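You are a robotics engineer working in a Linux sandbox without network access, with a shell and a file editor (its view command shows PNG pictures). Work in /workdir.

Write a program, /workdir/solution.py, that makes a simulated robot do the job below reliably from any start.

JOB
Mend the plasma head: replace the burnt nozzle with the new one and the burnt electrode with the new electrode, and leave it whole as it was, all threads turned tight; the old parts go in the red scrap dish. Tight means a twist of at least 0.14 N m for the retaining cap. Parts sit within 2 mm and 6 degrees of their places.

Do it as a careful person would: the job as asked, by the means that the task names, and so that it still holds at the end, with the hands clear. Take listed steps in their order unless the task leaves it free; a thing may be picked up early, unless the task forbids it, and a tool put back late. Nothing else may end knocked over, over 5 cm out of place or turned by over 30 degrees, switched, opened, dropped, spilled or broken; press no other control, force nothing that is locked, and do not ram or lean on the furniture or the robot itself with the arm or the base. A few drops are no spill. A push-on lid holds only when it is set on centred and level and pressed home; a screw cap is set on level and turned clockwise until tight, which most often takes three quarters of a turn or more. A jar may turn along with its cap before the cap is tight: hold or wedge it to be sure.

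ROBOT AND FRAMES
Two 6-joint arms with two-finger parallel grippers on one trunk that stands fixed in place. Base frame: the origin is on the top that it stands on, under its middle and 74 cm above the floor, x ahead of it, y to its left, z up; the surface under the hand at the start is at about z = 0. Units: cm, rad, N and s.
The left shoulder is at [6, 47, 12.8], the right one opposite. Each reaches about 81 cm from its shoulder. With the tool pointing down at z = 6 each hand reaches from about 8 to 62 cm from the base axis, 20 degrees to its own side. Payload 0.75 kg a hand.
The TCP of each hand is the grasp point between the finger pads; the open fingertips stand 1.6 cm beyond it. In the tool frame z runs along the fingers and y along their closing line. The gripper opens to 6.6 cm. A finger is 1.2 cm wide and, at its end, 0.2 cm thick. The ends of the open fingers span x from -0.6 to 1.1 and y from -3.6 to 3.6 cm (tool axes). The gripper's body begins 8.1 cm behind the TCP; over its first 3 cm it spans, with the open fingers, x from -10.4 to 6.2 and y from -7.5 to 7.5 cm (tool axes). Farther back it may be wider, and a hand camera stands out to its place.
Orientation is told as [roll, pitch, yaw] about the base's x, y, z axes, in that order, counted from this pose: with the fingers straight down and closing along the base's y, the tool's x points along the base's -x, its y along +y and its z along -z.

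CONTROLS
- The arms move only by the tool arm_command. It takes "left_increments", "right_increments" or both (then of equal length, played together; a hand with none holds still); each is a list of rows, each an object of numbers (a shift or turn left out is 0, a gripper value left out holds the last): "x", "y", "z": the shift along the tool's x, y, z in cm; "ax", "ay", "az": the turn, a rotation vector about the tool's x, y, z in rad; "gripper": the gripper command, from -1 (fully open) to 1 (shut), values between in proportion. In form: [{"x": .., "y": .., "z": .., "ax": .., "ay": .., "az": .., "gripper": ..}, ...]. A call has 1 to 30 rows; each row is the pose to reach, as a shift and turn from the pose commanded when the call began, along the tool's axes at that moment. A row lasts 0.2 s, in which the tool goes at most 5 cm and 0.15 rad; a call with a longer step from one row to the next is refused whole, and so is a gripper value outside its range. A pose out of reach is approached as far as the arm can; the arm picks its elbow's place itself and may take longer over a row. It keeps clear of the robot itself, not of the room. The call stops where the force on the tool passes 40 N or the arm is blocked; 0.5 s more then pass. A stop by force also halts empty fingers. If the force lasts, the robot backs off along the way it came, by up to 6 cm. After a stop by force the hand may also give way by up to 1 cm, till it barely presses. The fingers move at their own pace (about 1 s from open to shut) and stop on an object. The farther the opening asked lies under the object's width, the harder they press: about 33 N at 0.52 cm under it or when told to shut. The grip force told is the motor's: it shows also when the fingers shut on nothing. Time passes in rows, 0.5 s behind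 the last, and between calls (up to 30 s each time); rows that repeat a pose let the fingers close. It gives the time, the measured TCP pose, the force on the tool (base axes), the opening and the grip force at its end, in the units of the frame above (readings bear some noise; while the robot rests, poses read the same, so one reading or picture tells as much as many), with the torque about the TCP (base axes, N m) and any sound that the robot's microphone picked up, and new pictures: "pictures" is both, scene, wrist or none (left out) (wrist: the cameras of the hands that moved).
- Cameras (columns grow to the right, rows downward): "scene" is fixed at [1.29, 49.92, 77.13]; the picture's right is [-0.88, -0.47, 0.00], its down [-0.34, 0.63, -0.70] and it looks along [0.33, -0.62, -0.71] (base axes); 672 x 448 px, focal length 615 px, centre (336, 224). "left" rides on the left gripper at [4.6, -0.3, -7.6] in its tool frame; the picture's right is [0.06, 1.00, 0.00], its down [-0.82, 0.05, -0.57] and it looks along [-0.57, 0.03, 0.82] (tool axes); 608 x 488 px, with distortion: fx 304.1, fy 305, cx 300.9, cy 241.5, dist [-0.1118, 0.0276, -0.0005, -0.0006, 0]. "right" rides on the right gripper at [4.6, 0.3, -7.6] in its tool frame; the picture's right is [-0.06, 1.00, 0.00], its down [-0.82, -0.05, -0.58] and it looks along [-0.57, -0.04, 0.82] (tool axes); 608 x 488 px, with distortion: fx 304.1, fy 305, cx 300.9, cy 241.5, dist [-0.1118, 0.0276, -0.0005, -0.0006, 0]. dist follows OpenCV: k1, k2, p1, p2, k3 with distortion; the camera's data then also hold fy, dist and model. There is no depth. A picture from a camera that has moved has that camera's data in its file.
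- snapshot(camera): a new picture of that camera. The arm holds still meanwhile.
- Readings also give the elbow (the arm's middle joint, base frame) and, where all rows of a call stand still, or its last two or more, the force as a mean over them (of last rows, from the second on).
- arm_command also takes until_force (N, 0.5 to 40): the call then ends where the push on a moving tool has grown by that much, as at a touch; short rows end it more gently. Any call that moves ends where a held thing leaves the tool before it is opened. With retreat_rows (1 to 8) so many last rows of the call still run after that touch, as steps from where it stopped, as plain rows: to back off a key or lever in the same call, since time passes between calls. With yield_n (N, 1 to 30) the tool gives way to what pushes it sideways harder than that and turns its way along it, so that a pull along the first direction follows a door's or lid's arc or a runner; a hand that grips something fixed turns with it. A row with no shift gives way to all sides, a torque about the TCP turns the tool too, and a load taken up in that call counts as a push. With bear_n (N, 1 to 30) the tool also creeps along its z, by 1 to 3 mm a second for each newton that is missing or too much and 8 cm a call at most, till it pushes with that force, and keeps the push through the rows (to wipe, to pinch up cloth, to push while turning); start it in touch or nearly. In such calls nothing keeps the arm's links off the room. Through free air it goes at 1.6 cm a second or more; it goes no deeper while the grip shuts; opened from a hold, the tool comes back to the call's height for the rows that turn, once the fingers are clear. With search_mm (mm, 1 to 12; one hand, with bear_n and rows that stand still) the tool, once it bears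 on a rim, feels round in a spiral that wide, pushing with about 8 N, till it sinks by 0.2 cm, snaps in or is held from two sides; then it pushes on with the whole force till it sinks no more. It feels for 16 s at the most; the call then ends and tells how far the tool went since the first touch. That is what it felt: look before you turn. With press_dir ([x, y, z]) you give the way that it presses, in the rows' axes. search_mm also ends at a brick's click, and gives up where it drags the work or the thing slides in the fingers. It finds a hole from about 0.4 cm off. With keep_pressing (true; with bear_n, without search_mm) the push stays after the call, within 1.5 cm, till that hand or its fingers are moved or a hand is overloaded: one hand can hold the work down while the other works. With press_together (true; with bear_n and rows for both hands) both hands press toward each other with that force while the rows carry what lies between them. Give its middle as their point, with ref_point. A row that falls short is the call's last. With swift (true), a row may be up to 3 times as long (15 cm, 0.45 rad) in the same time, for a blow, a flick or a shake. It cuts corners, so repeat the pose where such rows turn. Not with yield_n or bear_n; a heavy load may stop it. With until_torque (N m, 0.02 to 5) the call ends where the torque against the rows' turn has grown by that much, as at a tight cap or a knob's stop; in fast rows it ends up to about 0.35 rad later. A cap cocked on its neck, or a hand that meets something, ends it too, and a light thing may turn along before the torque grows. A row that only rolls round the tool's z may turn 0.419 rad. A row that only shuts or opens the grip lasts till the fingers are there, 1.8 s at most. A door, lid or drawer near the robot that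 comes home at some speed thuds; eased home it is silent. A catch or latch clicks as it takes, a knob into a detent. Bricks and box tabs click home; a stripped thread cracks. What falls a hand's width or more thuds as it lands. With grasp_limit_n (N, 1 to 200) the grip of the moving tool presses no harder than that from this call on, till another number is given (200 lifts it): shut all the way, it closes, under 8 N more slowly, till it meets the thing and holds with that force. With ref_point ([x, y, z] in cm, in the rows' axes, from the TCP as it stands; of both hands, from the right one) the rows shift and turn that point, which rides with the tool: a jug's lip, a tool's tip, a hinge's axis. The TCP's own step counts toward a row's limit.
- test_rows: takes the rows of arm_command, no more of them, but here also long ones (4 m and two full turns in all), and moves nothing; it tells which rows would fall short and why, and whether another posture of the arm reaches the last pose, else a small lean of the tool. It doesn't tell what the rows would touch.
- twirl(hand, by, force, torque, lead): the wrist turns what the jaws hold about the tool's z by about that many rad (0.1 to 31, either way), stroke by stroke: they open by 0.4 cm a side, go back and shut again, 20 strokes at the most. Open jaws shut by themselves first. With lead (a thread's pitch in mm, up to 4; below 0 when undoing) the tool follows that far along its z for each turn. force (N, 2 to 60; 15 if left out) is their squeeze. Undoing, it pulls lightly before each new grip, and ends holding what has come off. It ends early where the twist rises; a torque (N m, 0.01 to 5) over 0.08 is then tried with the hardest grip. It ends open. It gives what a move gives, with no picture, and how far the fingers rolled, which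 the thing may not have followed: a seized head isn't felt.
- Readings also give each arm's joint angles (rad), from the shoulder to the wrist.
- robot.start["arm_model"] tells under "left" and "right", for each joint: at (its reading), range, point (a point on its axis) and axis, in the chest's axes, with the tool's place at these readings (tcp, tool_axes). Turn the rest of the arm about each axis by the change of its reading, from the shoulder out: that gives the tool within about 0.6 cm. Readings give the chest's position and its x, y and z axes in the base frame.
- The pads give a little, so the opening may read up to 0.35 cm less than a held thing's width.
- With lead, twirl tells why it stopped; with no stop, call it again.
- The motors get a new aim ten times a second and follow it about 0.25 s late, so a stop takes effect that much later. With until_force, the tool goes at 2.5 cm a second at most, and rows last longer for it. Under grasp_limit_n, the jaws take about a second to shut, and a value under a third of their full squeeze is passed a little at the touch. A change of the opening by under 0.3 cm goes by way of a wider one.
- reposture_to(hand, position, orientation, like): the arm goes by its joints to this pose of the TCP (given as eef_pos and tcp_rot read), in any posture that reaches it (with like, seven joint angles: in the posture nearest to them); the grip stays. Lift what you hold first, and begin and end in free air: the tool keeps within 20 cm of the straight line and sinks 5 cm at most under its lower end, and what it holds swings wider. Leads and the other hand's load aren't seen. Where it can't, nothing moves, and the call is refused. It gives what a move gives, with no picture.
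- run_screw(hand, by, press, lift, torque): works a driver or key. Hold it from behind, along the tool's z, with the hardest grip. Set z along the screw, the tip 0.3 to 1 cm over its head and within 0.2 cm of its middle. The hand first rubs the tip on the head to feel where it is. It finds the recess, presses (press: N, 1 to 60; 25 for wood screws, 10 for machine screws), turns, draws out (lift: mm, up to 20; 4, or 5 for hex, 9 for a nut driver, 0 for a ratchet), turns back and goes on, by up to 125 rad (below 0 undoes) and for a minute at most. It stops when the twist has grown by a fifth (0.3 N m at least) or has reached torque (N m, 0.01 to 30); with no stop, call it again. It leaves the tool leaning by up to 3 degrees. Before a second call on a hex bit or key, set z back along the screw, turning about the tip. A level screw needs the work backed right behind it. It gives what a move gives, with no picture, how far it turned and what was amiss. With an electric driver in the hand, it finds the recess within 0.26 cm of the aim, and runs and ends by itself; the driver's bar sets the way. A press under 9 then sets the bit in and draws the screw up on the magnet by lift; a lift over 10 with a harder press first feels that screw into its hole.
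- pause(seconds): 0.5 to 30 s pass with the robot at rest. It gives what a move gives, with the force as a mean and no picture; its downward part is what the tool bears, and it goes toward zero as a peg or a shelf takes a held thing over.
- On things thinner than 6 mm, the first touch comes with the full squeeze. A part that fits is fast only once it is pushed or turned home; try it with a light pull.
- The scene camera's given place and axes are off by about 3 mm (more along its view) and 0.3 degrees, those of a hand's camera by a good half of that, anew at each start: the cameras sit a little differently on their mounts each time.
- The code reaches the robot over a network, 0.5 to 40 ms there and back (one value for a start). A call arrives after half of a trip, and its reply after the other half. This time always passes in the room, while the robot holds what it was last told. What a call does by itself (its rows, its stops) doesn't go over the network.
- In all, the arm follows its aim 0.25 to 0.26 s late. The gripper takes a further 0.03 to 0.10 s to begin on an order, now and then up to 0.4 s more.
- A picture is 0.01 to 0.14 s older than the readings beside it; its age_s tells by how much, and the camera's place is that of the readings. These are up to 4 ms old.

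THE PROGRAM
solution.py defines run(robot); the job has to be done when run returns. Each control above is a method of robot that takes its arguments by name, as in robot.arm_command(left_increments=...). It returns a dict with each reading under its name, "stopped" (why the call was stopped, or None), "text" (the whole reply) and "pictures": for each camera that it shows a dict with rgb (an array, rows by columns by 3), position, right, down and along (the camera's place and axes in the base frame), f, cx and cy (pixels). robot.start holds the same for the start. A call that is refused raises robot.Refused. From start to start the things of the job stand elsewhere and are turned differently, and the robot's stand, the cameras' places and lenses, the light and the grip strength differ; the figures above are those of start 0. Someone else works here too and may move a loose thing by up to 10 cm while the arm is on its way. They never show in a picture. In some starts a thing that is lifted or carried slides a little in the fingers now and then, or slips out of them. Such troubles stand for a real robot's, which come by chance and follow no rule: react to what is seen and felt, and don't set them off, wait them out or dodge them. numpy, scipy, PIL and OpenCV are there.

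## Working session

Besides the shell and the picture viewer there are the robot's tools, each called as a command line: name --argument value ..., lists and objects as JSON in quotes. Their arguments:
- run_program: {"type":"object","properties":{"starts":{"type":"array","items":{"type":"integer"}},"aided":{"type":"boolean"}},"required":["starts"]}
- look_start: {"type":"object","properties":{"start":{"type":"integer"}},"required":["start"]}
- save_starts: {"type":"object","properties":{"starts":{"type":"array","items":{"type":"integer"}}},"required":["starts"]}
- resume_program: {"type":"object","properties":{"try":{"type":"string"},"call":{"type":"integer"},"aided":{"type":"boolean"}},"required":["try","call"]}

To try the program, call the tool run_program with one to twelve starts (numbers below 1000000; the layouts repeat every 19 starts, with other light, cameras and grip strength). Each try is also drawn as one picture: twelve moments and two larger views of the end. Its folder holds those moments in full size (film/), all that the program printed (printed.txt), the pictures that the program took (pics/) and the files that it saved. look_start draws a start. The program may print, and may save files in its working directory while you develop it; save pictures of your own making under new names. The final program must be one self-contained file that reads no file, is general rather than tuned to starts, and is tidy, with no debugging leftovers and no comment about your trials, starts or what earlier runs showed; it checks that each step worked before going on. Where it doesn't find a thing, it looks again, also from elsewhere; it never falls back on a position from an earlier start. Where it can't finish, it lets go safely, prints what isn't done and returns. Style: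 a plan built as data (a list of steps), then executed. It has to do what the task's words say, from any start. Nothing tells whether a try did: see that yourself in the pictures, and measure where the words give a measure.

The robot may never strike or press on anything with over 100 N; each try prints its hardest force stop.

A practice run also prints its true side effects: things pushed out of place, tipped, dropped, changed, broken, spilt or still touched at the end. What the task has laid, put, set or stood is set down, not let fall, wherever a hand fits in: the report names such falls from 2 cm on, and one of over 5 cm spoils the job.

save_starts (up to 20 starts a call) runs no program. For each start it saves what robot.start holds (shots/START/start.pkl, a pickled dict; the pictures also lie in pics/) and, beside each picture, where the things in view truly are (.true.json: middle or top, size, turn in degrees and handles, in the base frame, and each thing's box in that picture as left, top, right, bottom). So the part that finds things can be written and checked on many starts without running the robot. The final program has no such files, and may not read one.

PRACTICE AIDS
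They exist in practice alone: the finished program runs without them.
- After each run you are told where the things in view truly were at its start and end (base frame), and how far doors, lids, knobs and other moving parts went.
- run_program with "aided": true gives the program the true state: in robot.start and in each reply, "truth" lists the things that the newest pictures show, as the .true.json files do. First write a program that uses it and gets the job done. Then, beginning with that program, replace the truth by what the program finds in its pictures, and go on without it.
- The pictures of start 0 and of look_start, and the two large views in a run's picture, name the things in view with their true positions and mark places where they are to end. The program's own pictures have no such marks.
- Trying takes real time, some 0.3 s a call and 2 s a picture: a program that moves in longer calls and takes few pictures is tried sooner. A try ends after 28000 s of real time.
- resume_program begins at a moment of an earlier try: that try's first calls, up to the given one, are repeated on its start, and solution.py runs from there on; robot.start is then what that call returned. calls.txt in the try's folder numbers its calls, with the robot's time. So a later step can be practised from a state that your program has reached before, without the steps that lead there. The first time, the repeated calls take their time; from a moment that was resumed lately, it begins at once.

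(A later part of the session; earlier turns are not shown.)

```bash
cd /workdir; python3 -c "
import json,glob
for s in range(19):
    things={}
    for c in ['scene','left','right']:
        d=json.load(open(f'shots/{s}/pics/000_{c}.true.json'))
        L=d if isinstance(d,list) else d.get('things',d)
        for t in L:
            things.setdefault(t['name']+str(t.get('middle',t.get('top'))),t)
    print('---',s)
    for k,t in things.items(): print('  ',{a:b for a,b in t.items() if a!='box'})
"

```

```text
--- 0
   {'name': 'plasma head', 'centre': [30.6, -2.8, 5.6], 'size': [14.0, 12.0, 11.2], 'yaw': -59.0, 'tilt': 0, 'foot_top_z': [0.0, 11.2]}
   {'name': 'new electrode', 'centre': [34.3, -27.9, 2.8], 'size': [1.3, 1.3, 4.6], 'yaw': -148.0, 'tilt': 0, 'foot_top_z': [0.5, 5.1]}
   {'name': 'new nozzle', 'centre': [20.1, -20.7, 2.0], 'size': [3.0, 3.0, 4.0], 'yaw': 42.0, 'tilt': 0, 'foot_top_z': [0.0, 4.0]}
   {'name': 'retaining cap', 'centre': [30.6, -2.8, 12.3], 'size': [4.9, 4.9, 4.4], 'yaw': -59.0, 'tilt': 0, 'foot_top_z': [10.1, 14.5]}
   {'name': 'burnt nozzle', 'centre': [30.6, -2.8, 13.9], 'size': [3.0, 3.0, 4.0], 'yaw': -59.0, 'tilt': 0, 'foot_top_z': [11.9, 15.9]}
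   {'name': 'red scrap dish', 'top': [30.1, 19.6, 0.4], 'size': [11.6, 11.6], 'yaw': -83.0}
   {'name': 'head leaflet', 'centre': [51.6, 8.1, 13.3], 'size': [42.0, 19.3, 26.5], 'yaw': -92.0, 'tilt': 0, 'foot_top_z': [0.0, 26.5]}
   {'name': 'red scrap dish', 'centre': [30.1, 19.6, 1.4], 'size': [13.0, 13.0, 2.8], 'yaw': -83.0, 'tilt': 0, 'foot_top_z': [0.0, 2.8]}
   {'name': 'green spares tray', 'centre': [36.2, -28.0, 1.2], 'size': [18.0, 16.0, 2.3], 'yaw': -94.0, 'tilt': 0, 'foot_top_z': [0.0, 2.3]}
   {'name': 'die spring', 'centre': [12.0, 3.0, 1.1], 'size': [1.4, 1.4, 2.2], 'yaw': -85.0, 'tilt': 0, 'foot_top_z': [0.0, 2.2]}
   {'name': 'insulating bush', 'centre': [22.0, 39.0, 1.3], 'size': [5.0, 5.0, 2.6], 'yaw': -94.0, 'tilt': 0, 'foot_top_z': [0.0, 2.6]}
--- 1
   {'name': 'plasma head', 'centre': [36.8, 7.8, 5.6], 'size': [14.0, 12.0, 11.2], 'yaw': -86.0, 'tilt': 0, 'foot_top_z': [0.0, 11.2]}
   {'name': 'new electrode', 'centre': [21.7, -26.0, 2.3], 'size': [1.3, 1.3, 4.6], 'yaw': 176.0, 'tilt': 0, 'foot_top_z': [0.0, 4.6]}
   {'name': 'new nozzle', 'centre': [15.5, -23.2, 2.0], 'size': [3.0, 3.0, 4.0], 'yaw': -142.0, 'tilt': 0, 'foot_top_z': [0.0, 4.0]}
   {'name': 'retaining cap', 'centre': [36.8, 7.8, 12.3], 'size': [4.9, 4.9, 4.4], 'yaw': -86.0, 'tilt': 0, 'foot_top_z': [10.1, 14.5]}
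   {'name': 'burnt nozzle', 'centre': [36.8, 7.8, 13.9], 'size': [3.0, 3.0, 4.0], 'yaw': -86.0, 'tilt': 0, 'foot_top_z': [11.9, 15.9]}
   {'name': 'red scrap dish', 'top': [28.5, 27.7, 0.4], 'size': [11.6, 11.6], 'yaw': -63.0}
   {'name': 'green spares tray', 'centre': [33.9, -13.4, 1.2], 'size': [18.0, 16.0, 2.3], 'yaw': -91.0, 'tilt': 0, 'foot_top_z': [0.0, 2.3]}
   {'name': 'red scrap dish', 'centre': [28.5, 27.7, 1.4], 'size': [13.0, 13.0, 2.8], 'yaw': -63.0, 'tilt': 0, 'foot_top_z': [0.0, 2.8]}
   {'name': 'die spring', 'centre': [12.0, 13.0, 1.1], 'size': [1.4, 1.4, 2.2], 'yaw': -85.0, 'tilt': 0, 'foot_top_z': [0.0, 2.2]}
   {'name': 'head leaflet', 'centre': [59.4, 10.9, 13.3], 'size': [42.0, 19.3, 26.5], 'yaw': -86.0, 'tilt': 0, 'foot_top_z': [0.0, 26.5]}
   {'name': 'insulating bush', 'centre': [22.0, 49.0, 1.3], 'size': [5.0, 5.0, 2.6], 'yaw': -94.0, 'tilt': 0, 'foot_top_z': [0.0, 2.6]}
--- 2
   {'name': 'plasma head', 'centre': [25.9, 4.6, 5.6], 'size': [14.0, 12.0, 11.2], 'yaw': -94.0, 'tilt': 0, 'foot_top_z': [0.0, 11.2]}
   {'name': 'new electrode', 'centre': [10.7, -10.7, 2.3], 'size': [1.3, 1.3, 4.6], 'yaw': 169.0, 'tilt': 0, 'foot_top_z': [0.0, 4.6]}
   {'name': 'new nozzle', 'centre': [31.3, -21.0, 2.5], 'size': [3.0, 3.0, 4.0], 'yaw': -85.0, 'tilt': 0, 'foot_top_z': [0.5, 4.5]}
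   {'name': 'retaining cap', 'centre': [25.9, 4.6, 12.3], 'size': [4.9, 4.9, 4.4], 'yaw': -94.0, 'tilt': 0, 'foot_top_z': [10.1, 14.5]}
   {'name': 'burnt nozzle', 'centre': [25.9, 4.6, 13.9], 'size': [3.0, 3.0, 4.0], 'yaw': -94.0, 'tilt': 0, 'foot_top_z': [11.9, 15.9]}
   {'name': 'red scrap dish', 'top': [25.6, 29.4, 0.4], 'size': [11.6, 11.6], 'yaw': -80.0}
   {'name': 'green spares tray', 'centre': [33.2, -15.3, 1.2], 'size': [18.0, 16.0, 2.3], 'yaw': -95.0, 'tilt': 0, 'foot_top_z': [0.0, 2.3]}
   {'name': 'head leaflet', 'centre': [56.5, 16.8, 13.3], 'size': [42.0, 19.3, 26.5], 'yaw': -96.0, 'tilt': 0, 'foot_top_z': [0.0, 26.5]}
   {'name': 'red scrap dish', 'centre': [25.6, 29.4, 1.4], 'size': [13.0, 13.0, 2.8], 'yaw': -80.0, 'tilt': 0, 'foot_top_z': [0.0, 2.8]}
   {'name': 'die spring', 'centre': [12.0, 13.0, 1.1], 'size': [1.4, 1.4, 2.2], 'yaw': -85.0, 'tilt': 0, 'foot_top_z': [0.0, 2.2]}
--- 3
   {'name': 'plasma head', 'centre': [35.9, 8.3, 5.6], 'size': [14.0, 12.0, 11.2], 'yaw': -121.0, 'tilt': 0, 'foot_top_z': [0.0, 11.2]}
   {'name': 'new electrode', 'centre': [13.8, -22.7, 2.3], 'size': [1.3, 1.3, 4.6], 'yaw': -17.0, 'tilt': 0, 'foot_top_z': [0.0, 4.6]}
   {'name': 'new nozzle', 'centre': [14.0, 8.3, 2.0], 'size': [3.0, 3.0, 4.0], 'yaw': 67.0, 'tilt': 0, 'foot_top_z': [0.0, 4.0]}
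   {'name': 'retaining cap', 'centre': [35.9, 8.3, 12.3], 'size': [4.9, 4.9, 4.4], 'yaw': -121.0, 'tilt': 0, 'foot_top_z': [10.1, 14.5]}
   {'name': 'burnt nozzle', 'centre': [35.9, 8.3, 13.9], 'size': [3.0, 3.0, 4.0], 'yaw': -121.0, 'tilt': 0, 'foot_top_z': [11.9, 15.9]}
   {'name': 'red scrap dish', 'top': [36.5, 30.3, 0.4], 'size': [11.6, 11.6], 'yaw': -86.0}
   {'name': 'green spares tray', 'centre': [38.2, -16.1, 1.2], 'size': [18.0, 16.0, 2.3], 'yaw': -109.0, 'tilt': 0, 'foot_top_z': [0.0, 2.3]}
   {'name': 'red scrap dish', 'centre': [36.5, 30.3, 1.4], 'size': [13.0, 13.0, 2.8], 'yaw': -86.0, 'tilt': 0, 'foot_top_z': [0.0, 2.8]}
   {'name': 'head leaflet', 'centre': [61.0, 7.0, 13.3], 'size': [42.0, 19.3, 26.5], 'yaw': -90.0, 'tilt': 0, 'foot_top_z': [0.0, 26.5]}
   {'name': 'die spring', 'centre': [10.0, -21.0, 1.1], 'size': [1.4, 1.4, 2.2], 'yaw': -99.0, 'tilt': 0, 'foot_top_z': [0.0, 2.2]}
   {'name': 'insulating bush', 'centre': [22.0, 49.0, 1.3], 'size': [5.0, 5.0, 2.6], 'yaw': -94.0, 'tilt': 0, 'foot_top_z': [0.0, 2.6]}
--- 4
   {'name': 'plasma head', 'centre': [33.8, 10.4, 5.6], 'size': [14.0, 12.0, 11.2], 'yaw': -103.0, 'tilt': 0, 'foot_top_z': [0.0, 11.2]}
   {'name': 'new electrode', 'centre': [38.4, -20.7, 2.8], 'size': [1.3, 1.3, 4.6], 'yaw': 72.0, 'tilt': 0, 'foot_top_z': [0.5, 5.1]}
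   {'name': 'new nozzle', 'centre': [9.0, -8.3, 2.0], 'size': [3.0, 3.0, 4.0], 'yaw': -101.0, 'tilt': 0, 'foot_top_z': [0.0, 4.0]}
   {'name': 'retaining cap', 'centre': [33.8, 10.4, 12.3], 'size': [4.9, 4.9, 4.4], 'yaw': -103.0, 'tilt': 0, 'foot_top_z': [10.1, 14.5]}
   {'name': 'burnt nozzle', 'centre': [33.8, 10.4, 13.9], 'size': [3.0, 3.0, 4.0], 'yaw': -103.0, 'tilt': 0, 'foot_top_z': [11.9, 15.9]}
   {'name': 'red scrap dish', 'top': [31.6, 27.5, 0.4], 'size': [11.6, 11.6], 'yaw': -99.0}
   {'name': 'red scrap dish', 'centre': [31.6, 27.5, 1.4], 'size': [13.0, 13.0, 2.8], 'yaw': -99.0, 'tilt': 0, 'foot_top_z': [0.0, 2.8]}
   {'name': 'green spares tray', 'centre': [34.0, -16.2, 1.2], 'size': [18.0, 16.0, 2.3], 'yaw': -120.0, 'tilt': 0, 'foot_top_z': [0.0, 2.3]}
   {'name': 'die spring', 'centre': [12.0, 13.0, 1.1], 'size': [1.4, 1.4, 2.2], 'yaw': -85.0, 'tilt': 0, 'foot_top_z': [0.0, 2.2]}
   {'name': 'head leaflet', 'centre': [60.7, 10.7, 13.3], 'size': [42.0, 19.3, 26.5], 'yaw': -91.0, 'tilt': 0, 'foot_top_z': [0.0, 26.5]}
   {'name': 'insulating bush', 'centre': [22.0, 49.0, 1.3], 'size': [5.0, 5.0, 2.6], 'yaw': -94.0, 'tilt': 0, 'foot_top_z': [0.0, 2.6]}
--- 5
   {'name': 'plasma head', 'centre': [35.6, -0.6, 5.6], 'size': [14.0, 12.0, 11.2], 'yaw': -62.0, 'tilt': 0, 'foot_top_z': [0.0, 11.2]}
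   {'name': 'new electrode', 'centre': [20.1, -10.4, 2.3], 'size': [1.3, 1.3, 4.6], 'yaw': -133.0, 'tilt': 0, 'foot_top_z': [0.0, 4.6]}
   {'name': 'new nozzle', 'centre': [29.6, -22.8, 2.5], 'size': [3.0, 3.0, 4.0], 'yaw': -17.0, 'tilt': 0, 'foot_top_z': [0.5, 4.5]}
   {'name': 'retaining cap', 'centre': [35.6, -0.6, 12.3], 'size': [4.9, 4.9, 4.4], 'yaw': -62.0, 'tilt': 0, 'foot_top_z': [10.1, 14.5]}
   {'name': 'burnt nozzle', 'centre': [35.6, -0.6, 13.9], 'size': [3.0, 3.0, 4.0], 'yaw': -62.0, 'tilt': 0, 'foot_top_z': [11.9, 15.9]}
   {'name': 'red scrap dish', 'top': [25.2, 19.2, 0.4], 'size': [11.6, 11.6], 'yaw': -81.0}
   {'name': 'red scrap dish', 'centre': [25.2, 19.2, 1.4], 'size': [13.0, 13.0, 2.8], 'yaw': -81.0, 'tilt': 0, 'foot_top_z': [0.0, 2.8]}
   {'name': 'green spares tray', 'centre': [25.8, -26.5, 1.2], 'size': [18.0, 16.0, 2.3], 'yaw': -61.0, 'tilt': 0, 'foot_top_z': [0.0, 2.3]}
   {'name': 'head leaflet', 'centre': [59.0, -0.5, 13.3], 'size': [42.0, 19.3, 26.5], 'yaw': -89.0, 'tilt': 0, 'foot_top_z': [0.0, 26.5]}
   {'name': 'die spring', 'centre': [12.0, 3.0, 1.1], 'size': [1.4, 1.4, 2.2], 'yaw': -85.0, 'tilt': 0, 'foot_top_z': [0.0, 2.2]}
   {'name': 'insulating bush', 'centre': [22.0, 39.0, 1.3], 'size': [5.0, 5.0, 2.6], 'yaw': -94.0, 'tilt': 0, 'foot_top_z': [0.0, 2.6]}
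--- 6
   {'name': 'plasma head', 'centre': [40.6, 11.0, 5.6], 'size': [14.0, 12.0, 11.2], 'yaw': -79.0, 'tilt': 0, 'foot_top_z': [0.0, 11.2]}
   {'name': 'new electrode', 'centre': [20.1, -8.0, 2.3], 'size': [1.3, 1.3, 4.6], 'yaw': -51.0, 'tilt': 0, 'foot_top_z': [0.0, 4.6]}
   {'name': 'new nozzle', 'centre': [31.0, -29.9, 2.0], 'size': [3.0, 3.0, 4.0], 'yaw': -94.0, 'tilt': 0, 'foot_top_z': [0.0, 4.0]}
   {'name': 'retaining cap', 'centre': [40.6, 11.0, 12.3], 'size': [4.9, 4.9, 4.4], 'yaw': -79.0, 'tilt': 0, 'foot_top_z': [10.1, 14.5]}
   {'name': 'burnt nozzle', 'centre': [40.6, 11.0, 13.9], 'size': [3.0, 3.0, 4.0], 'yaw': -79.0, 'tilt': 0, 'foot_top_z': [11.9, 15.9]}
   {'name': 'red scrap dish', 'top': [24.3, 13.4, 0.4], 'size': [11.6, 11.6], 'yaw': -4.0}
   {'name': 'green spares tray', 'centre': [34.4, -13.0, 1.2], 'size': [18.0, 16.0, 2.3], 'yaw': -81.0, 'tilt': 0, 'foot_top_z': [0.0, 2.3]}
   {'name': 'red scrap dish', 'centre': [24.3, 13.4, 1.4], 'size': [13.0, 13.0, 2.8], 'yaw': -4.0, 'tilt': 0, 'foot_top_z': [0.0, 2.8]}
   {'name': 'die spring', 'centre': [12.0, 13.0, 1.1], 'size': [1.4, 1.4, 2.2], 'yaw': -85.0, 'tilt': 0, 'foot_top_z': [0.0, 2.2]}
   {'name': 'head leaflet', 'centre': [59.6, 4.7, 13.3], 'size': [42.0, 19.3, 26.5], 'yaw': -88.0, 'tilt': 0, 'foot_top_z': [0.0, 26.5]}
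   {'name': 'insulating bush', 'centre': [22.0, 49.0, 1.3], 'size': [5.0, 5.0, 2.6], 'yaw': -94.0, 'tilt': 0, 'foot_top_z': [0.0, 2.6]}
--- 7
   {'name': 'plasma head', 'centre': [35.4, 7.9, 5.6], 'size': [14.0, 12.0, 11.2], 'yaw': -146.0, 'tilt': 0, 'foot_top_z': [0.0, 11.2]}
   {'name': 'new electrode', 'centre': [37.8, -17.2, 2.8], 'size': [1.3, 1.3, 4.6], 'yaw': 6.0, 'tilt': 0, 'foot_top_z': [0.5, 5.1]}
   {'name': 'new nozzle', 'centre': [28.1, -18.5, 2.5], 'size': [3.0, 3.0, 4.0], 'yaw': -138.0, 'tilt': 0, 'foot_top_z': [0.5, 4.5]}
   {'name': 'retaining cap', 'centre': [35.4, 7.9, 12.3], 'size': [4.9, 4.9, 4.4], 'yaw': -146.0, 'tilt': 0, 'foot_top_z': [10.1, 14.5]}
   {'name': 'burnt nozzle', 'centre': [35.4, 7.9, 13.9], 'size': [3.0, 3.0, 4.0], 'yaw': -146.0, 'tilt': 0, 'foot_top_z': [11.9, 15.9]}
   {'name': 'red scrap dish', 'top': [24.0, 27.0, 0.4], 'size': [11.6, 11.6], 'yaw': -95.0}
   {'name': 'green spares tray', 'centre': [34.9, -14.4, 1.2], 'size': [18.0, 16.0, 2.3], 'yaw': -122.0, 'tilt': 0, 'foot_top_z': [0.0, 2.3]}
   {'name': 'red scrap dish', 'centre': [24.0, 27.0, 1.4], 'size': [13.0, 13.0, 2.8], 'yaw': -95.0, 'tilt': 0, 'foot_top_z': [0.0, 2.8]}
   {'name': 'die spring', 'centre': [12.0, 13.0, 1.1], 'size': [1.4, 1.4, 2.2], 'yaw': -85.0, 'tilt': 0, 'foot_top_z': [0.0, 2.2]}
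   {'name': 'head leaflet', 'centre': [59.6, 14.5, 13.3], 'size': [42.0, 19.3, 26.5], 'yaw': -89.0, 'tilt': 0, 'foot_top_z': [0.0, 26.5]}
   {'name': 'insulating bush', 'centre': [22.0, 49.0, 1.3], 'size': [5.0, 5.0, 2.6], 'yaw': -94.0, 'tilt': 0, 'foot_top_z': [0.0, 2.6]}
--- 8
   {'name': 'plasma head', 'centre': [37.9, -2.5, 5.6], 'size': [14.0, 12.0, 11.2], 'yaw': -96.0, 'tilt': 0, 'foot_top_z': [0.0, 11.2]}
   {'name': 'new electrode', 'centre': [26.6, -17.8, 2.8], 'size': [1.3, 1.3, 4.6], 'yaw': 123.0, 'tilt': 0, 'foot_top_z': [0.5, 5.1]}
   {'name': 'new nozzle', 'centre': [25.7, -31.2, 2.5], 'size': [3.0, 3.0, 4.0], 'yaw': -88.0, 'tilt': 0, 'foot_top_z': [0.5, 4.5]}
   {'name': 'retaining cap', 'centre': [37.9, -2.5, 12.3], 'size': [4.9, 4.9, 4.4], 'yaw': -96.0, 'tilt': 0, 'foot_top_z': [10.1, 14.5]}
   {'name': 'burnt nozzle', 'centre': [37.9, -2.5, 13.9], 'size': [3.0, 3.0, 4.0], 'yaw': -96.0, 'tilt': 0, 'foot_top_z': [11.9, 15.9]}
   {'name': 'red scrap dish', 'top': [28.7, 21.2, 0.4], 'size': [11.6, 11.6], 'yaw': -99.0}
   {'name': 'green spares tray', 'centre': [24.2, -26.4, 1.2], 'size': [18.0, 16.0, 2.3], 'yaw': -61.0, 'tilt': 0, 'foot_top_z': [0.0, 2.3]}
   {'name': 'red scrap dish', 'centre': [28.7, 21.2, 1.4], 'size': [13.0, 13.0, 2.8], 'yaw': -99.0, 'tilt': 0, 'foot_top_z': [0.0, 2.8]}
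   {'name': 'die spring', 'centre': [12.0, 3.0, 1.1], 'size': [1.4, 1.4, 2.2], 'yaw': -85.0, 'tilt': 0, 'foot_top_z': [0.0, 2.2]}
   {'name': 'head leaflet', 'centre': [60.1, -5.4, 13.3], 'size': [42.0, 19.3, 26.5], 'yaw': -85.0, 'tilt': 0, 'foot_top_z': [0.0, 26.5]}
   {'name': 'insulating bush', 'centre': [22.0, 39.0, 1.3], 'size': [5.0, 5.0, 2.6], 'yaw': -94.0, 'tilt': 0, 'foot_top_z': [0.0, 2.6]}
--- 9
   {'name': 'plasma head', 'centre': [24.2, -1.7, 5.6], 'size': [14.0, 12.0, 11.2], 'yaw': -73.0, 'tilt': 0, 'foot_top_z': [0.0, 11.2]}
   {'name': 'new electrode', 'centre': [27.0, -28.4, 2.8], 'size': [1.3, 1.3, 4.6], 'yaw': -28.0, 'tilt': 0, 'foot_top_z': [0.5, 5.1]}
   {'name': 'new nozzle', 'centre': [37.6, -23.3, 2.5], 'size': [3.0, 3.0, 4.0], 'yaw': -71.0, 'tilt': 0, 'foot_top_z': [0.5, 4.5]}
   {'name': 'retaining cap', 'centre': [24.2, -1.7, 12.3], 'size': [4.9, 4.9, 4.4], 'yaw': -73.0, 'tilt': 0, 'foot_top_z': [10.1, 14.5]}
   {'name': 'burnt nozzle', 'centre': [24.2, -1.7, 13.9], 'size': [3.0, 3.0, 4.0], 'yaw': -73.0, 'tilt': 0, 'foot_top_z': [11.9, 15.9]}
   {'name': 'red scrap dish', 'top': [33.8, 21.3, 0.4], 'size': [11.6, 11.6], 'yaw': -116.0}
   {'name': 'red scrap dish', 'centre': [33.8, 21.3, 1.4], 'size': [13.0, 13.0, 2.8], 'yaw': -116.0, 'tilt': 0, 'foot_top_z': [0.0, 2.8]}
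   {'name': 'head leaflet', 'centre': [59.0, -2.6, 13.3], 'size': [42.0, 19.3, 26.5], 'yaw': -93.0, 'tilt': 0, 'foot_top_z': [0.0, 26.5]}
   {'name': 'green spares tray', 'centre': [34.1, -27.8, 1.2], 'size': [18.0, 16.0, 2.3], 'yaw': -115.0, 'tilt': 0, 'foot_top_z': [0.0, 2.3]}
   {'name': 'die spring', 'centre': [12.0, 3.0, 1.1], 'size': [1.4, 1.4, 2.2], 'yaw': -85.0, 'tilt': 0, 'foot_top_z': [0.0, 2.2]}
--- 10
   {'name': 'plasma head', 'centre': [31.9, -0.8, 5.6], 'size': [14.0, 12.0, 11.2], 'yaw': -90.0, 'tilt': 0, 'foot_top_z': [0.0, 11.2]}
   {'name': 'new electrode', 'centre': [35.6, -22.8, 2.8], 'size': [1.3, 1.3, 4.6], 'yaw': 7.0, 'tilt': 0, 'foot_top_z': [0.5, 5.1]}
   {'name': 'new nozzle', 'centre': [32.5, -17.1, 2.5], 'size': [3.0, 3.0, 4.0], 'yaw': 121.0, 'tilt': 0, 'foot_top_z': [0.5, 4.5]}
   {'name': 'retaining cap', 'centre': [31.9, -0.8, 12.3], 'size': [4.9, 4.9, 4.4], 'yaw': -90.0, 'tilt': 0, 'foot_top_z': [10.1, 14.5]}
   {'name': 'burnt nozzle', 'centre': [31.9, -0.8, 13.9], 'size': [3.0, 3.0, 4.0], 'yaw': -90.0, 'tilt': 0, 'foot_top_z': [11.9, 15.9]}
   {'name': 'red scrap dish', 'top': [25.4, 21.2, 0.4], 'size': [11.6, 11.6], 'yaw': -74.0}
   {'name': 'green spares tray', 'centre': [31.8, -23.8, 1.2], 'size': [18.0, 16.0, 2.3], 'yaw': -80.0, 'tilt': 0, 'foot_top_z': [0.0, 2.3]}
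   {'name': 'red scrap dish', 'centre': [25.4, 21.2, 1.4], 'size': [13.0, 13.0, 2.8], 'yaw': -74.0, 'tilt': 0, 'foot_top_z': [0.0, 2.8]}
   {'name': 'head leaflet', 'centre': [57.4, -10.4, 13.3], 'size': [42.0, 19.3, 26.5], 'yaw': -76.0, 'tilt': 0, 'foot_top_z': [0.0, 26.5]}
   {'name': 'die spring', 'centre': [12.0, 3.0, 1.1], 'size': [1.4, 1.4, 2.2], 'yaw': -85.0, 'tilt': 0, 'foot_top_z': [0.0, 2.2]}
   {'name': 'insulating bush', 'centre': [22.0, 39.0, 1.3], 'size': [5.0, 5.0, 2.6], 'yaw': -94.0, 'tilt': 0, 'foot_top_z': [0.0, 2.6]}
--- 11
   {'name': 'plasma head', 'centre': [33.8, -1.0, 5.6], 'size': [14.0, 12.0, 11.2], 'yaw': -115.0, 'tilt': 0, 'foot_top_z': [0.0, 11.2]}
   {'name': 'new electrode', 'centre': [39.1, -29.4, 2.8], 'size': [1.3, 1.3, 4.6], 'yaw': -7.0, 'tilt': 0, 'foot_top_z': [0.5, 5.1]}
   {'name': 'new nozzle', 'centre': [20.3, -21.0, 2.0], 'size': [3.0, 3.0, 4.0], 'yaw': 12.0, 'tilt': 0, 'foot_top_z': [0.0, 4.0]}
   {'name': 'retaining cap', 'centre': [33.8, -1.0, 12.3], 'size': [4.9, 4.9, 4.4], 'yaw': -115.0, 'tilt': 0, 'foot_top_z': [10.1, 14.5]}
   {'name': 'burnt nozzle', 'centre': [33.8, -1.0, 13.9], 'size': [3.0, 3.0, 4.0], 'yaw': -115.0, 'tilt': 0, 'foot_top_z': [11.9, 15.9]}
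   {'name': 'red scrap dish', 'top': [25.9, 21.1, 0.4], 'size': [11.6, 11.6], 'yaw': -91.0}
   {'name': 'green spares tray', 'centre': [33.3, -27.0, 1.2], 'size': [18.0, 16.0, 2.3], 'yaw': -80.0, 'tilt': 0, 'foot_top_z': [0.0, 2.3]}
   {'name': 'red scrap dish', 'centre': [25.9, 21.1, 1.4], 'size': [13.0, 13.0, 2.8], 'yaw': -91.0, 'tilt': 0, 'foot_top_z': [0.0, 2.8]}
   {'name': 'head leaflet', 'centre': [58.5, -3.7, 13.3], 'size': [42.0, 19.3, 26.5], 'yaw': -94.0, 'tilt': 0, 'foot_top_z': [0.0, 26.5]}
   {'name': 'die spring', 'centre': [12.0, 3.0, 1.1], 'size': [1.4, 1.4, 2.2], 'yaw': -85.0, 'tilt': 0, 'foot_top_z': [0.0, 2.2]}
   {'name': 'insulating bush', 'centre': [22.0, 39.0, 1.3], 'size': [5.0, 5.0, 2.6], 'yaw': -94.0, 'tilt': 0, 'foot_top_z': [0.0, 2.6]}
--- 12
   {'name': 'plasma head', 'centre': [38.1, -0.9, 5.6], 'size': [14.0, 12.0, 11.2], 'yaw': -58.0, 'tilt': 0, 'foot_top_z': [0.0, 11.2]}
   {'name': 'new electrode', 'centre': [32.2, -24.0, 2.8], 'size': [1.3, 1.3, 4.6], 'yaw': -173.0, 'tilt': 0, 'foot_top_z': [0.5, 5.1]}
   {'name': 'new nozzle', 'centre': [24.7, 0.5, 2.0], 'size': [3.0, 3.0, 4.0], 'yaw': 24.0, 'tilt': 0, 'foot_top_z': [0.0, 4.0]}
   {'name': 'retaining cap', 'centre': [38.1, -0.9, 12.3], 'size': [4.9, 4.9, 4.4], 'yaw': -58.0, 'tilt': 0, 'foot_top_z': [10.1, 14.5]}
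   {'name': 'burnt nozzle', 'centre': [38.1, -0.9, 13.9], 'size': [3.0, 3.0, 4.0], 'yaw': -58.0, 'tilt': 0, 'foot_top_z': [11.9, 15.9]}
   {'name': 'red scrap dish', 'top': [25.9, 18.6, 0.4], 'size': [11.6, 11.6], 'yaw': -110.0}
   {'name': 'red scrap dish', 'centre': [25.9, 18.6, 1.4], 'size': [13.0, 13.0, 2.8], 'yaw': -110.0, 'tilt': 0, 'foot_top_z': [0.0, 2.8]}
   {'name': 'green spares tray', 'centre': [35.2, -25.0, 1.2], 'size': [18.0, 16.0, 2.3], 'yaw': -94.0, 'tilt': 0, 'foot_top_z': [0.0, 2.3]}
   {'name': 'die spring', 'centre': [12.0, 3.0, 1.1], 'size': [1.4, 1.4, 2.2], 'yaw': -85.0, 'tilt': 0, 'foot_top_z': [0.0, 2.2]}
   {'name': 'head leaflet', 'centre': [58.3, -4.8, 13.3], 'size': [42.0, 19.3, 26.5], 'yaw': -90.0, 'tilt': 0, 'foot_top_z': [0.0, 26.5]}
   {'name': 'insulating bush', 'centre': [22.0, 39.0, 1.3], 'size': [5.0, 5.0, 2.6], 'yaw': -94.0, 'tilt': 0, 'foot_top_z': [0.0, 2.6]}
--- 13
   {'name': 'plasma head', 'centre': [39.0, 7.4, 5.6], 'size': [14.0, 12.0, 11.2], 'yaw': -41.0, 'tilt': 0, 'foot_top_z': [0.0, 11.2]}
   {'name': 'new electrode', 'centre': [34.5, -20.4, 2.8], 'size': [1.3, 1.3, 4.6], 'yaw': -148.0, 'tilt': 0, 'foot_top_z': [0.5, 5.1]}
   {'name': 'new nozzle', 'centre': [16.7, -8.2, 2.0], 'size': [3.0, 3.0, 4.0], 'yaw': 0.0, 'tilt': 0, 'foot_top_z': [0.0, 4.0]}
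   {'name': 'retaining cap', 'centre': [39.0, 7.4, 12.3], 'size': [4.9, 4.9, 4.4], 'yaw': -41.0, 'tilt': 0, 'foot_top_z': [10.1, 14.5]}
   {'name': 'burnt nozzle', 'centre': [39.0, 7.4, 13.9], 'size': [3.0, 3.0, 4.0], 'yaw': -41.0, 'tilt': 0, 'foot_top_z': [11.9, 15.9]}
   {'name': 'red scrap dish', 'top': [26.8, 26.3, 0.4], 'size': [11.6, 11.6], 'yaw': -84.0}
   {'name': 'red scrap dish', 'centre': [26.8, 26.3, 1.4], 'size': [13.0, 13.0, 2.8], 'yaw': -84.0, 'tilt': 0, 'foot_top_z': [0.0, 2.8]}
   {'name': 'green spares tray', 'centre': [28.7, -17.8, 1.2], 'size': [18.0, 16.0, 2.3], 'yaw': -86.0, 'tilt': 0, 'foot_top_z': [0.0, 2.3]}
   {'name': 'die spring', 'centre': [12.0, 13.0, 1.1], 'size': [1.4, 1.4, 2.2], 'yaw': -85.0, 'tilt': 0, 'foot_top_z': [0.0, 2.2]}
   {'name': 'head leaflet', 'centre': [60.0, 10.2, 13.3], 'size': [42.0, 19.3, 26.5], 'yaw': -91.0, 'tilt': 0, 'foot_top_z': [0.0, 26.5]}
   {'name': 'insulating bush', 'centre': [22.0, 49.0, 1.3], 'size': [5.0, 5.0, 2.6], 'yaw': -94.0, 'tilt': 0, 'foot_top_z': [0.0, 2.6]}
--- 14
   {'name': 'plasma head', 'centre': [39.7, 8.3, 5.6], 'size': [14.0, 12.0, 11.2], 'yaw': -98.0, 'tilt': 0, 'foot_top_z': [0.0, 11.2]}
   {'name': 'new electrode', 'centre': [15.5, 4.1, 2.3], 'size': [1.3, 1.3, 4.6], 'yaw': 18.0, 'tilt': 0, 'foot_top_z': [0.0, 4.6]}
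   {'name': 'new nozzle', 'centre': [31.9, -26.3, 2.0], 'size': [3.0, 3.0, 4.0], 'yaw': -167.0, 'tilt': 0, 'foot_top_z': [0.0, 4.0]}
   {'name': 'retaining cap', 'centre': [39.7, 8.3, 12.3], 'size': [4.9, 4.9, 4.4], 'yaw': -98.0, 'tilt': 0, 'foot_top_z': [10.1, 14.5]}
   {'name': 'burnt nozzle', 'centre': [39.7, 8.3, 13.9], 'size': [3.0, 3.0, 4.0], 'yaw': -98.0, 'tilt': 0, 'foot_top_z': [11.9, 15.9]}
   {'name': 'red scrap dish', 'top': [25.3, 26.5, 0.4], 'size': [11.6, 11.6], 'yaw': -81.0}
   {'name': 'green spares tray', 'centre': [34.3, -11.3, 1.2], 'size': [18.0, 16.0, 2.3], 'yaw': -89.0, 'tilt': 0, 'foot_top_z': [0.0, 2.3]}
   {'name': 'red scrap dish', 'centre': [25.3, 26.5, 1.4], 'size': [13.0, 13.0, 2.8], 'yaw': -81.0, 'tilt': 0, 'foot_top_z': [0.0, 2.8]}
   {'name': 'head leaflet', 'centre': [60.3, 8.7, 13.3], 'size': [42.0, 19.3, 26.5], 'yaw': -92.0, 'tilt': 0, 'foot_top_z': [0.0, 26.5]}
   {'name': 'die spring', 'centre': [12.0, 13.0, 1.1], 'size': [1.4, 1.4, 2.2], 'yaw': -85.0, 'tilt': 0, 'foot_top_z': [0.0, 2.2]}
   {'name': 'insulating bush', 'centre': [22.0, 49.0, 1.3], 'size': [5.0, 5.0, 2.6], 'yaw': -94.0, 'tilt': 0, 'foot_top_z': [0.0, 2.6]}
--- 15
   {'name': 'plasma head', 'centre': [20.7, 1.5, 5.6], 'size': [14.0, 12.0, 11.2], 'yaw': -88.0, 'tilt': 0, 'foot_top_z': [0.0, 11.2]}
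   {'name': 'new electrode', 'centre': [28.0, -12.7, 2.3], 'size': [1.3, 1.3, 4.6], 'yaw': 83.0, 'tilt': 0, 'foot_top_z': [0.0, 4.6]}
   {'name': 'new nozzle', 'centre': [33.2, -12.9, 2.0], 'size': [3.0, 3.0, 4.0], 'yaw': -102.0, 'tilt': 0, 'foot_top_z': [0.0, 4.0]}
   {'name': 'retaining cap', 'centre': [20.7, 1.5, 12.3], 'size': [4.9, 4.9, 4.4], 'yaw': -88.0, 'tilt': 0, 'foot_top_z': [10.1, 14.5]}
   {'name': 'burnt nozzle', 'centre': [20.7, 1.5, 13.9], 'size': [3.0, 3.0, 4.0], 'yaw': -88.0, 'tilt': 0, 'foot_top_z': [11.9, 15.9]}
   {'name': 'red scrap dish', 'top': [28.4, 17.8, 0.4], 'size': [11.6, 11.6], 'yaw': -85.0}
   {'name': 'red scrap dish', 'centre': [28.4, 17.8, 1.4], 'size': [13.0, 13.0, 2.8], 'yaw': -85.0, 'tilt': 0, 'foot_top_z': [0.0, 2.8]}
   {'name': 'head leaflet', 'centre': [55.0, 7.7, 13.3], 'size': [42.0, 19.3, 26.5], 'yaw': -101.0, 'tilt': 0, 'foot_top_z': [0.0, 26.5]}
   {'name': 'green spares tray', 'centre': [37.6, -28.1, 1.2], 'size': [18.0, 16.0, 2.3], 'yaw': -63.0, 'tilt': 0, 'foot_top_z': [0.0, 2.3]}
   {'name': 'die spring', 'centre': [12.0, 3.0, 1.1], 'size': [1.4, 1.4, 2.2], 'yaw': -85.0, 'tilt': 0, 'foot_top_z': [0.0, 2.2]}
   {'name': 'insulating bush', 'centre': [22.0, 39.0, 1.3], 'size': [5.0, 5.0, 2.6], 'yaw': -94.0, 'tilt': 0, 'foot_top_z': [0.0, 2.6]}
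--- 16
   {'name': 'plasma head', 'centre': [30.1, 9.7, 5.6], 'size': [14.0, 12.0, 11.2], 'yaw': -96.0, 'tilt': 0, 'foot_top_z': [0.0, 11.2]}
   {'name': 'new electrode', 'centre': [30.7, -21.3, 2.8], 'size': [1.3, 1.3, 4.6], 'yaw': 51.0, 'tilt': 0, 'foot_top_z': [0.5, 5.1]}
   {'name': 'new nozzle', 'centre': [13.3, 8.2, 2.0], 'size': [3.0, 3.0, 4.0], 'yaw': 20.0, 'tilt': 0, 'foot_top_z': [0.0, 4.0]}
   {'name': 'retaining cap', 'centre': [30.1, 9.7, 12.3], 'size': [4.9, 4.9, 4.4], 'yaw': -96.0, 'tilt': 0, 'foot_top_z': [10.1, 14.5]}
   {'name': 'burnt nozzle', 'centre': [30.1, 9.7, 13.9], 'size': [3.0, 3.0, 4.0], 'yaw': -96.0, 'tilt': 0, 'foot_top_z': [11.9, 15.9]}
   {'name': 'red scrap dish', 'top': [35.6, 30.9, 0.4], 'size': [11.6, 11.6], 'yaw': -75.0}
   {'name': 'red scrap dish', 'centre': [35.6, 30.9, 1.4], 'size': [13.0, 13.0, 2.8], 'yaw': -75.0, 'tilt': 0, 'foot_top_z': [0.0, 2.8]}
   {'name': 'insulating bush', 'centre': [22.0, 49.0, 1.3], 'size': [5.0, 5.0, 2.6], 'yaw': -94.0, 'tilt': 0, 'foot_top_z': [0.0, 2.6]}
   {'name': 'head leaflet', 'centre': [56.4, 6.2, 13.3], 'size': [42.0, 19.3, 26.5], 'yaw': -87.0, 'tilt': 0, 'foot_top_z': [0.0, 26.5]}
   {'name': 'die spring', 'centre': [12.0, 13.0, 1.1], 'size': [1.4, 1.4, 2.2], 'yaw': -85.0, 'tilt': 0, 'foot_top_z': [0.0, 2.2]}
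   {'name': 'green spares tray', 'centre': [27.6, -18.0, 1.2], 'size': [18.0, 16.0, 2.3], 'yaw': -77.0, 'tilt': 0, 'foot_top_z': [0.0, 2.3]}
--- 17
   {'name': 'plasma head', 'centre': [35.6, -1.2, 5.6], 'size': [14.0, 12.0, 11.2], 'yaw': -48.0, 'tilt': 0, 'foot_top_z': [0.0, 11.2]}
   {'name': 'new electrode', 'centre': [14.5, -10.9, 2.3], 'size': [1.3, 1.3, 4.6], 'yaw': -1.0, 'tilt': 0, 'foot_top_z': [0.0, 4.6]}
   {'name': 'new nozzle', 'centre': [27.9, -26.8, 2.5], 'size': [3.0, 3.0, 4.0], 'yaw': -118.0, 'tilt': 0, 'foot_top_z': [0.5, 4.5]}
   {'name': 'retaining cap', 'centre': [35.6, -1.2, 12.3], 'size': [4.9, 4.9, 4.4], 'yaw': -48.0, 'tilt': 0, 'foot_top_z': [10.1, 14.5]}
   {'name': 'burnt nozzle', 'centre': [35.6, -1.2, 13.9], 'size': [3.0, 3.0, 4.0], 'yaw': -48.0, 'tilt': 0, 'foot_top_z': [11.9, 15.9]}
   {'name': 'red scrap dish', 'top': [31.1, 20.5, 0.4], 'size': [11.6, 11.6], 'yaw': -98.0}
   {'name': 'red scrap dish', 'centre': [31.1, 20.5, 1.4], 'size': [13.0, 13.0, 2.8], 'yaw': -98.0, 'tilt': 0, 'foot_top_z': [0.0, 2.8]}
   {'name': 'green spares tray', 'centre': [34.5, -25.3, 1.2], 'size': [18.0, 16.0, 2.3], 'yaw': -124.0, 'tilt': 0, 'foot_top_z': [0.0, 2.3]}
   {'name': 'die spring', 'centre': [12.0, 3.0, 1.1], 'size': [1.4, 1.4, 2.2], 'yaw': -85.0, 'tilt': 0, 'foot_top_z': [0.0, 2.2]}
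   {'name': 'head leaflet', 'centre': [61.5, -4.4, 13.3], 'size': [42.0, 19.3, 26.5], 'yaw': -88.0, 'tilt': 0, 'foot_top_z': [0.0, 26.5]}
   {'name': 'insulating bush', 'centre': [22.0, 39.0, 1.3], 'size': [5.0, 5.0, 2.6], 'yaw': -94.0, 'tilt': 0, 'foot_top_z': [0.0, 2.6]}
--- 18
   {'name': 'plasma head', 'centre': [21.9, 7.1, 5.6], 'size': [14.0, 12.0, 11.2], 'yaw': -74.0, 'tilt': 0, 'foot_top_z': [0.0, 11.2]}
   {'name': 'new electrode', 'centre': [32.1, -13.0, 2.8], 'size': [1.3, 1.3, 4.6], 'yaw': 67.0, 'tilt': 0, 'foot_top_z': [0.5, 5.1]}
   {'name': 'new nozzle', 'centre': [27.4, -27.7, 2.0], 'size': [3.0, 3.0, 4.0], 'yaw': 169.0, 'tilt': 0, 'foot_top_z': [0.0, 4.0]}
   {'name': 'retaining cap', 'centre': [21.9, 7.1, 12.3], 'size': [4.9, 4.9, 4.4], 'yaw': -74.0, 'tilt': 0, 'foot_top_z': [10.1, 14.5]}
   {'name': 'burnt nozzle', 'centre': [21.9, 7.1, 13.9], 'size': [3.0, 3.0, 4.0], 'yaw': -74.0, 'tilt': 0, 'foot_top_z': [11.9, 15.9]}
   {'name': 'red scrap dish', 'top': [27.3, 30.0, 0.4], 'size': [11.6, 11.6], 'yaw': -81.0}
   {'name': 'green spares tray', 'centre': [26.9, -17.2, 1.2], 'size': [18.0, 16.0, 2.3], 'yaw': -86.0, 'tilt': 0, 'foot_top_z': [0.0, 2.3]}
   {'name': 'red scrap dish', 'centre': [27.3, 30.0, 1.4], 'size': [13.0, 13.0, 2.8], 'yaw': -81.0, 'tilt': 0, 'foot_top_z': [0.0, 2.8]}
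   {'name': 'die spring', 'centre': [12.0, 13.0, 1.1], 'size': [1.4, 1.4, 2.2], 'yaw': -85.0, 'tilt': 0, 'foot_top_z': [0.0, 2.2]}
   {'name': 'head leaflet', 'centre': [61.0, 18.7, 13.3], 'size': [42.0, 19.3, 26.5], 'yaw': -87.0, 'tilt': 0, 'foot_top_z': [0.0, 26.5]}
   {'name': 'insulating bush', 'centre': [22.0, 49.0, 1.3], 'size': [5.0, 5.0, 2.6], 'yaw': -94.0, 'tilt': 0, 'foot_top_z': [0.0, 2.6]}
```

```bash
cd /workdir; mkdir -p dev view; cat > dev/mont.py <<'E'
import sys,cv2,numpy as np
def mont(files,out,cols=3,scale=1.0,label=True):
    ims=[]
    for f in files:
        im=cv2.imread(f) if isinstance(f,str) else f
        if scale!=1: im=cv2.resize(im,None,fx=scale,fy=scale,interpolation=cv2.INTER_AREA if scale<1 else cv2.INTER_CUBIC)
        if label and isinstance(f,str): cv2.putText(im,f[-34:],(3,14),0,0.45,(255,0,255),1)
        ims.append(im)
    h=max(i.shape[0] for i in ims); w=max(i.shape[1] for i in ims)
    rows=(len(ims)+cols-1)//cols
    M=np.zeros((rows*h,cols*w,3),np.uint8)
    for k,i in enumerate(ims): M[k//cols*h:k//cols*h+i.shape[0],k%cols*w:k%cols*w+i.shape[1]]=i
    cv2.imwrite(out,M)
if __name__=='__main__':
    mont(sys.argv[4:],sys.argv[1],int(sys.argv[2]),float(sys.argv[3]))
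E
python3 dev/mont.py view/a.png 3 1 shots/{1,2,3,4,5,6,7,8,9}/pics/000_scene.png;python3 dev/mont.py view/b.png 3 1 shots/{10,11,12,13,14,15,16,17,18}/pics/000_scene.png
```

```text
(no output)
```

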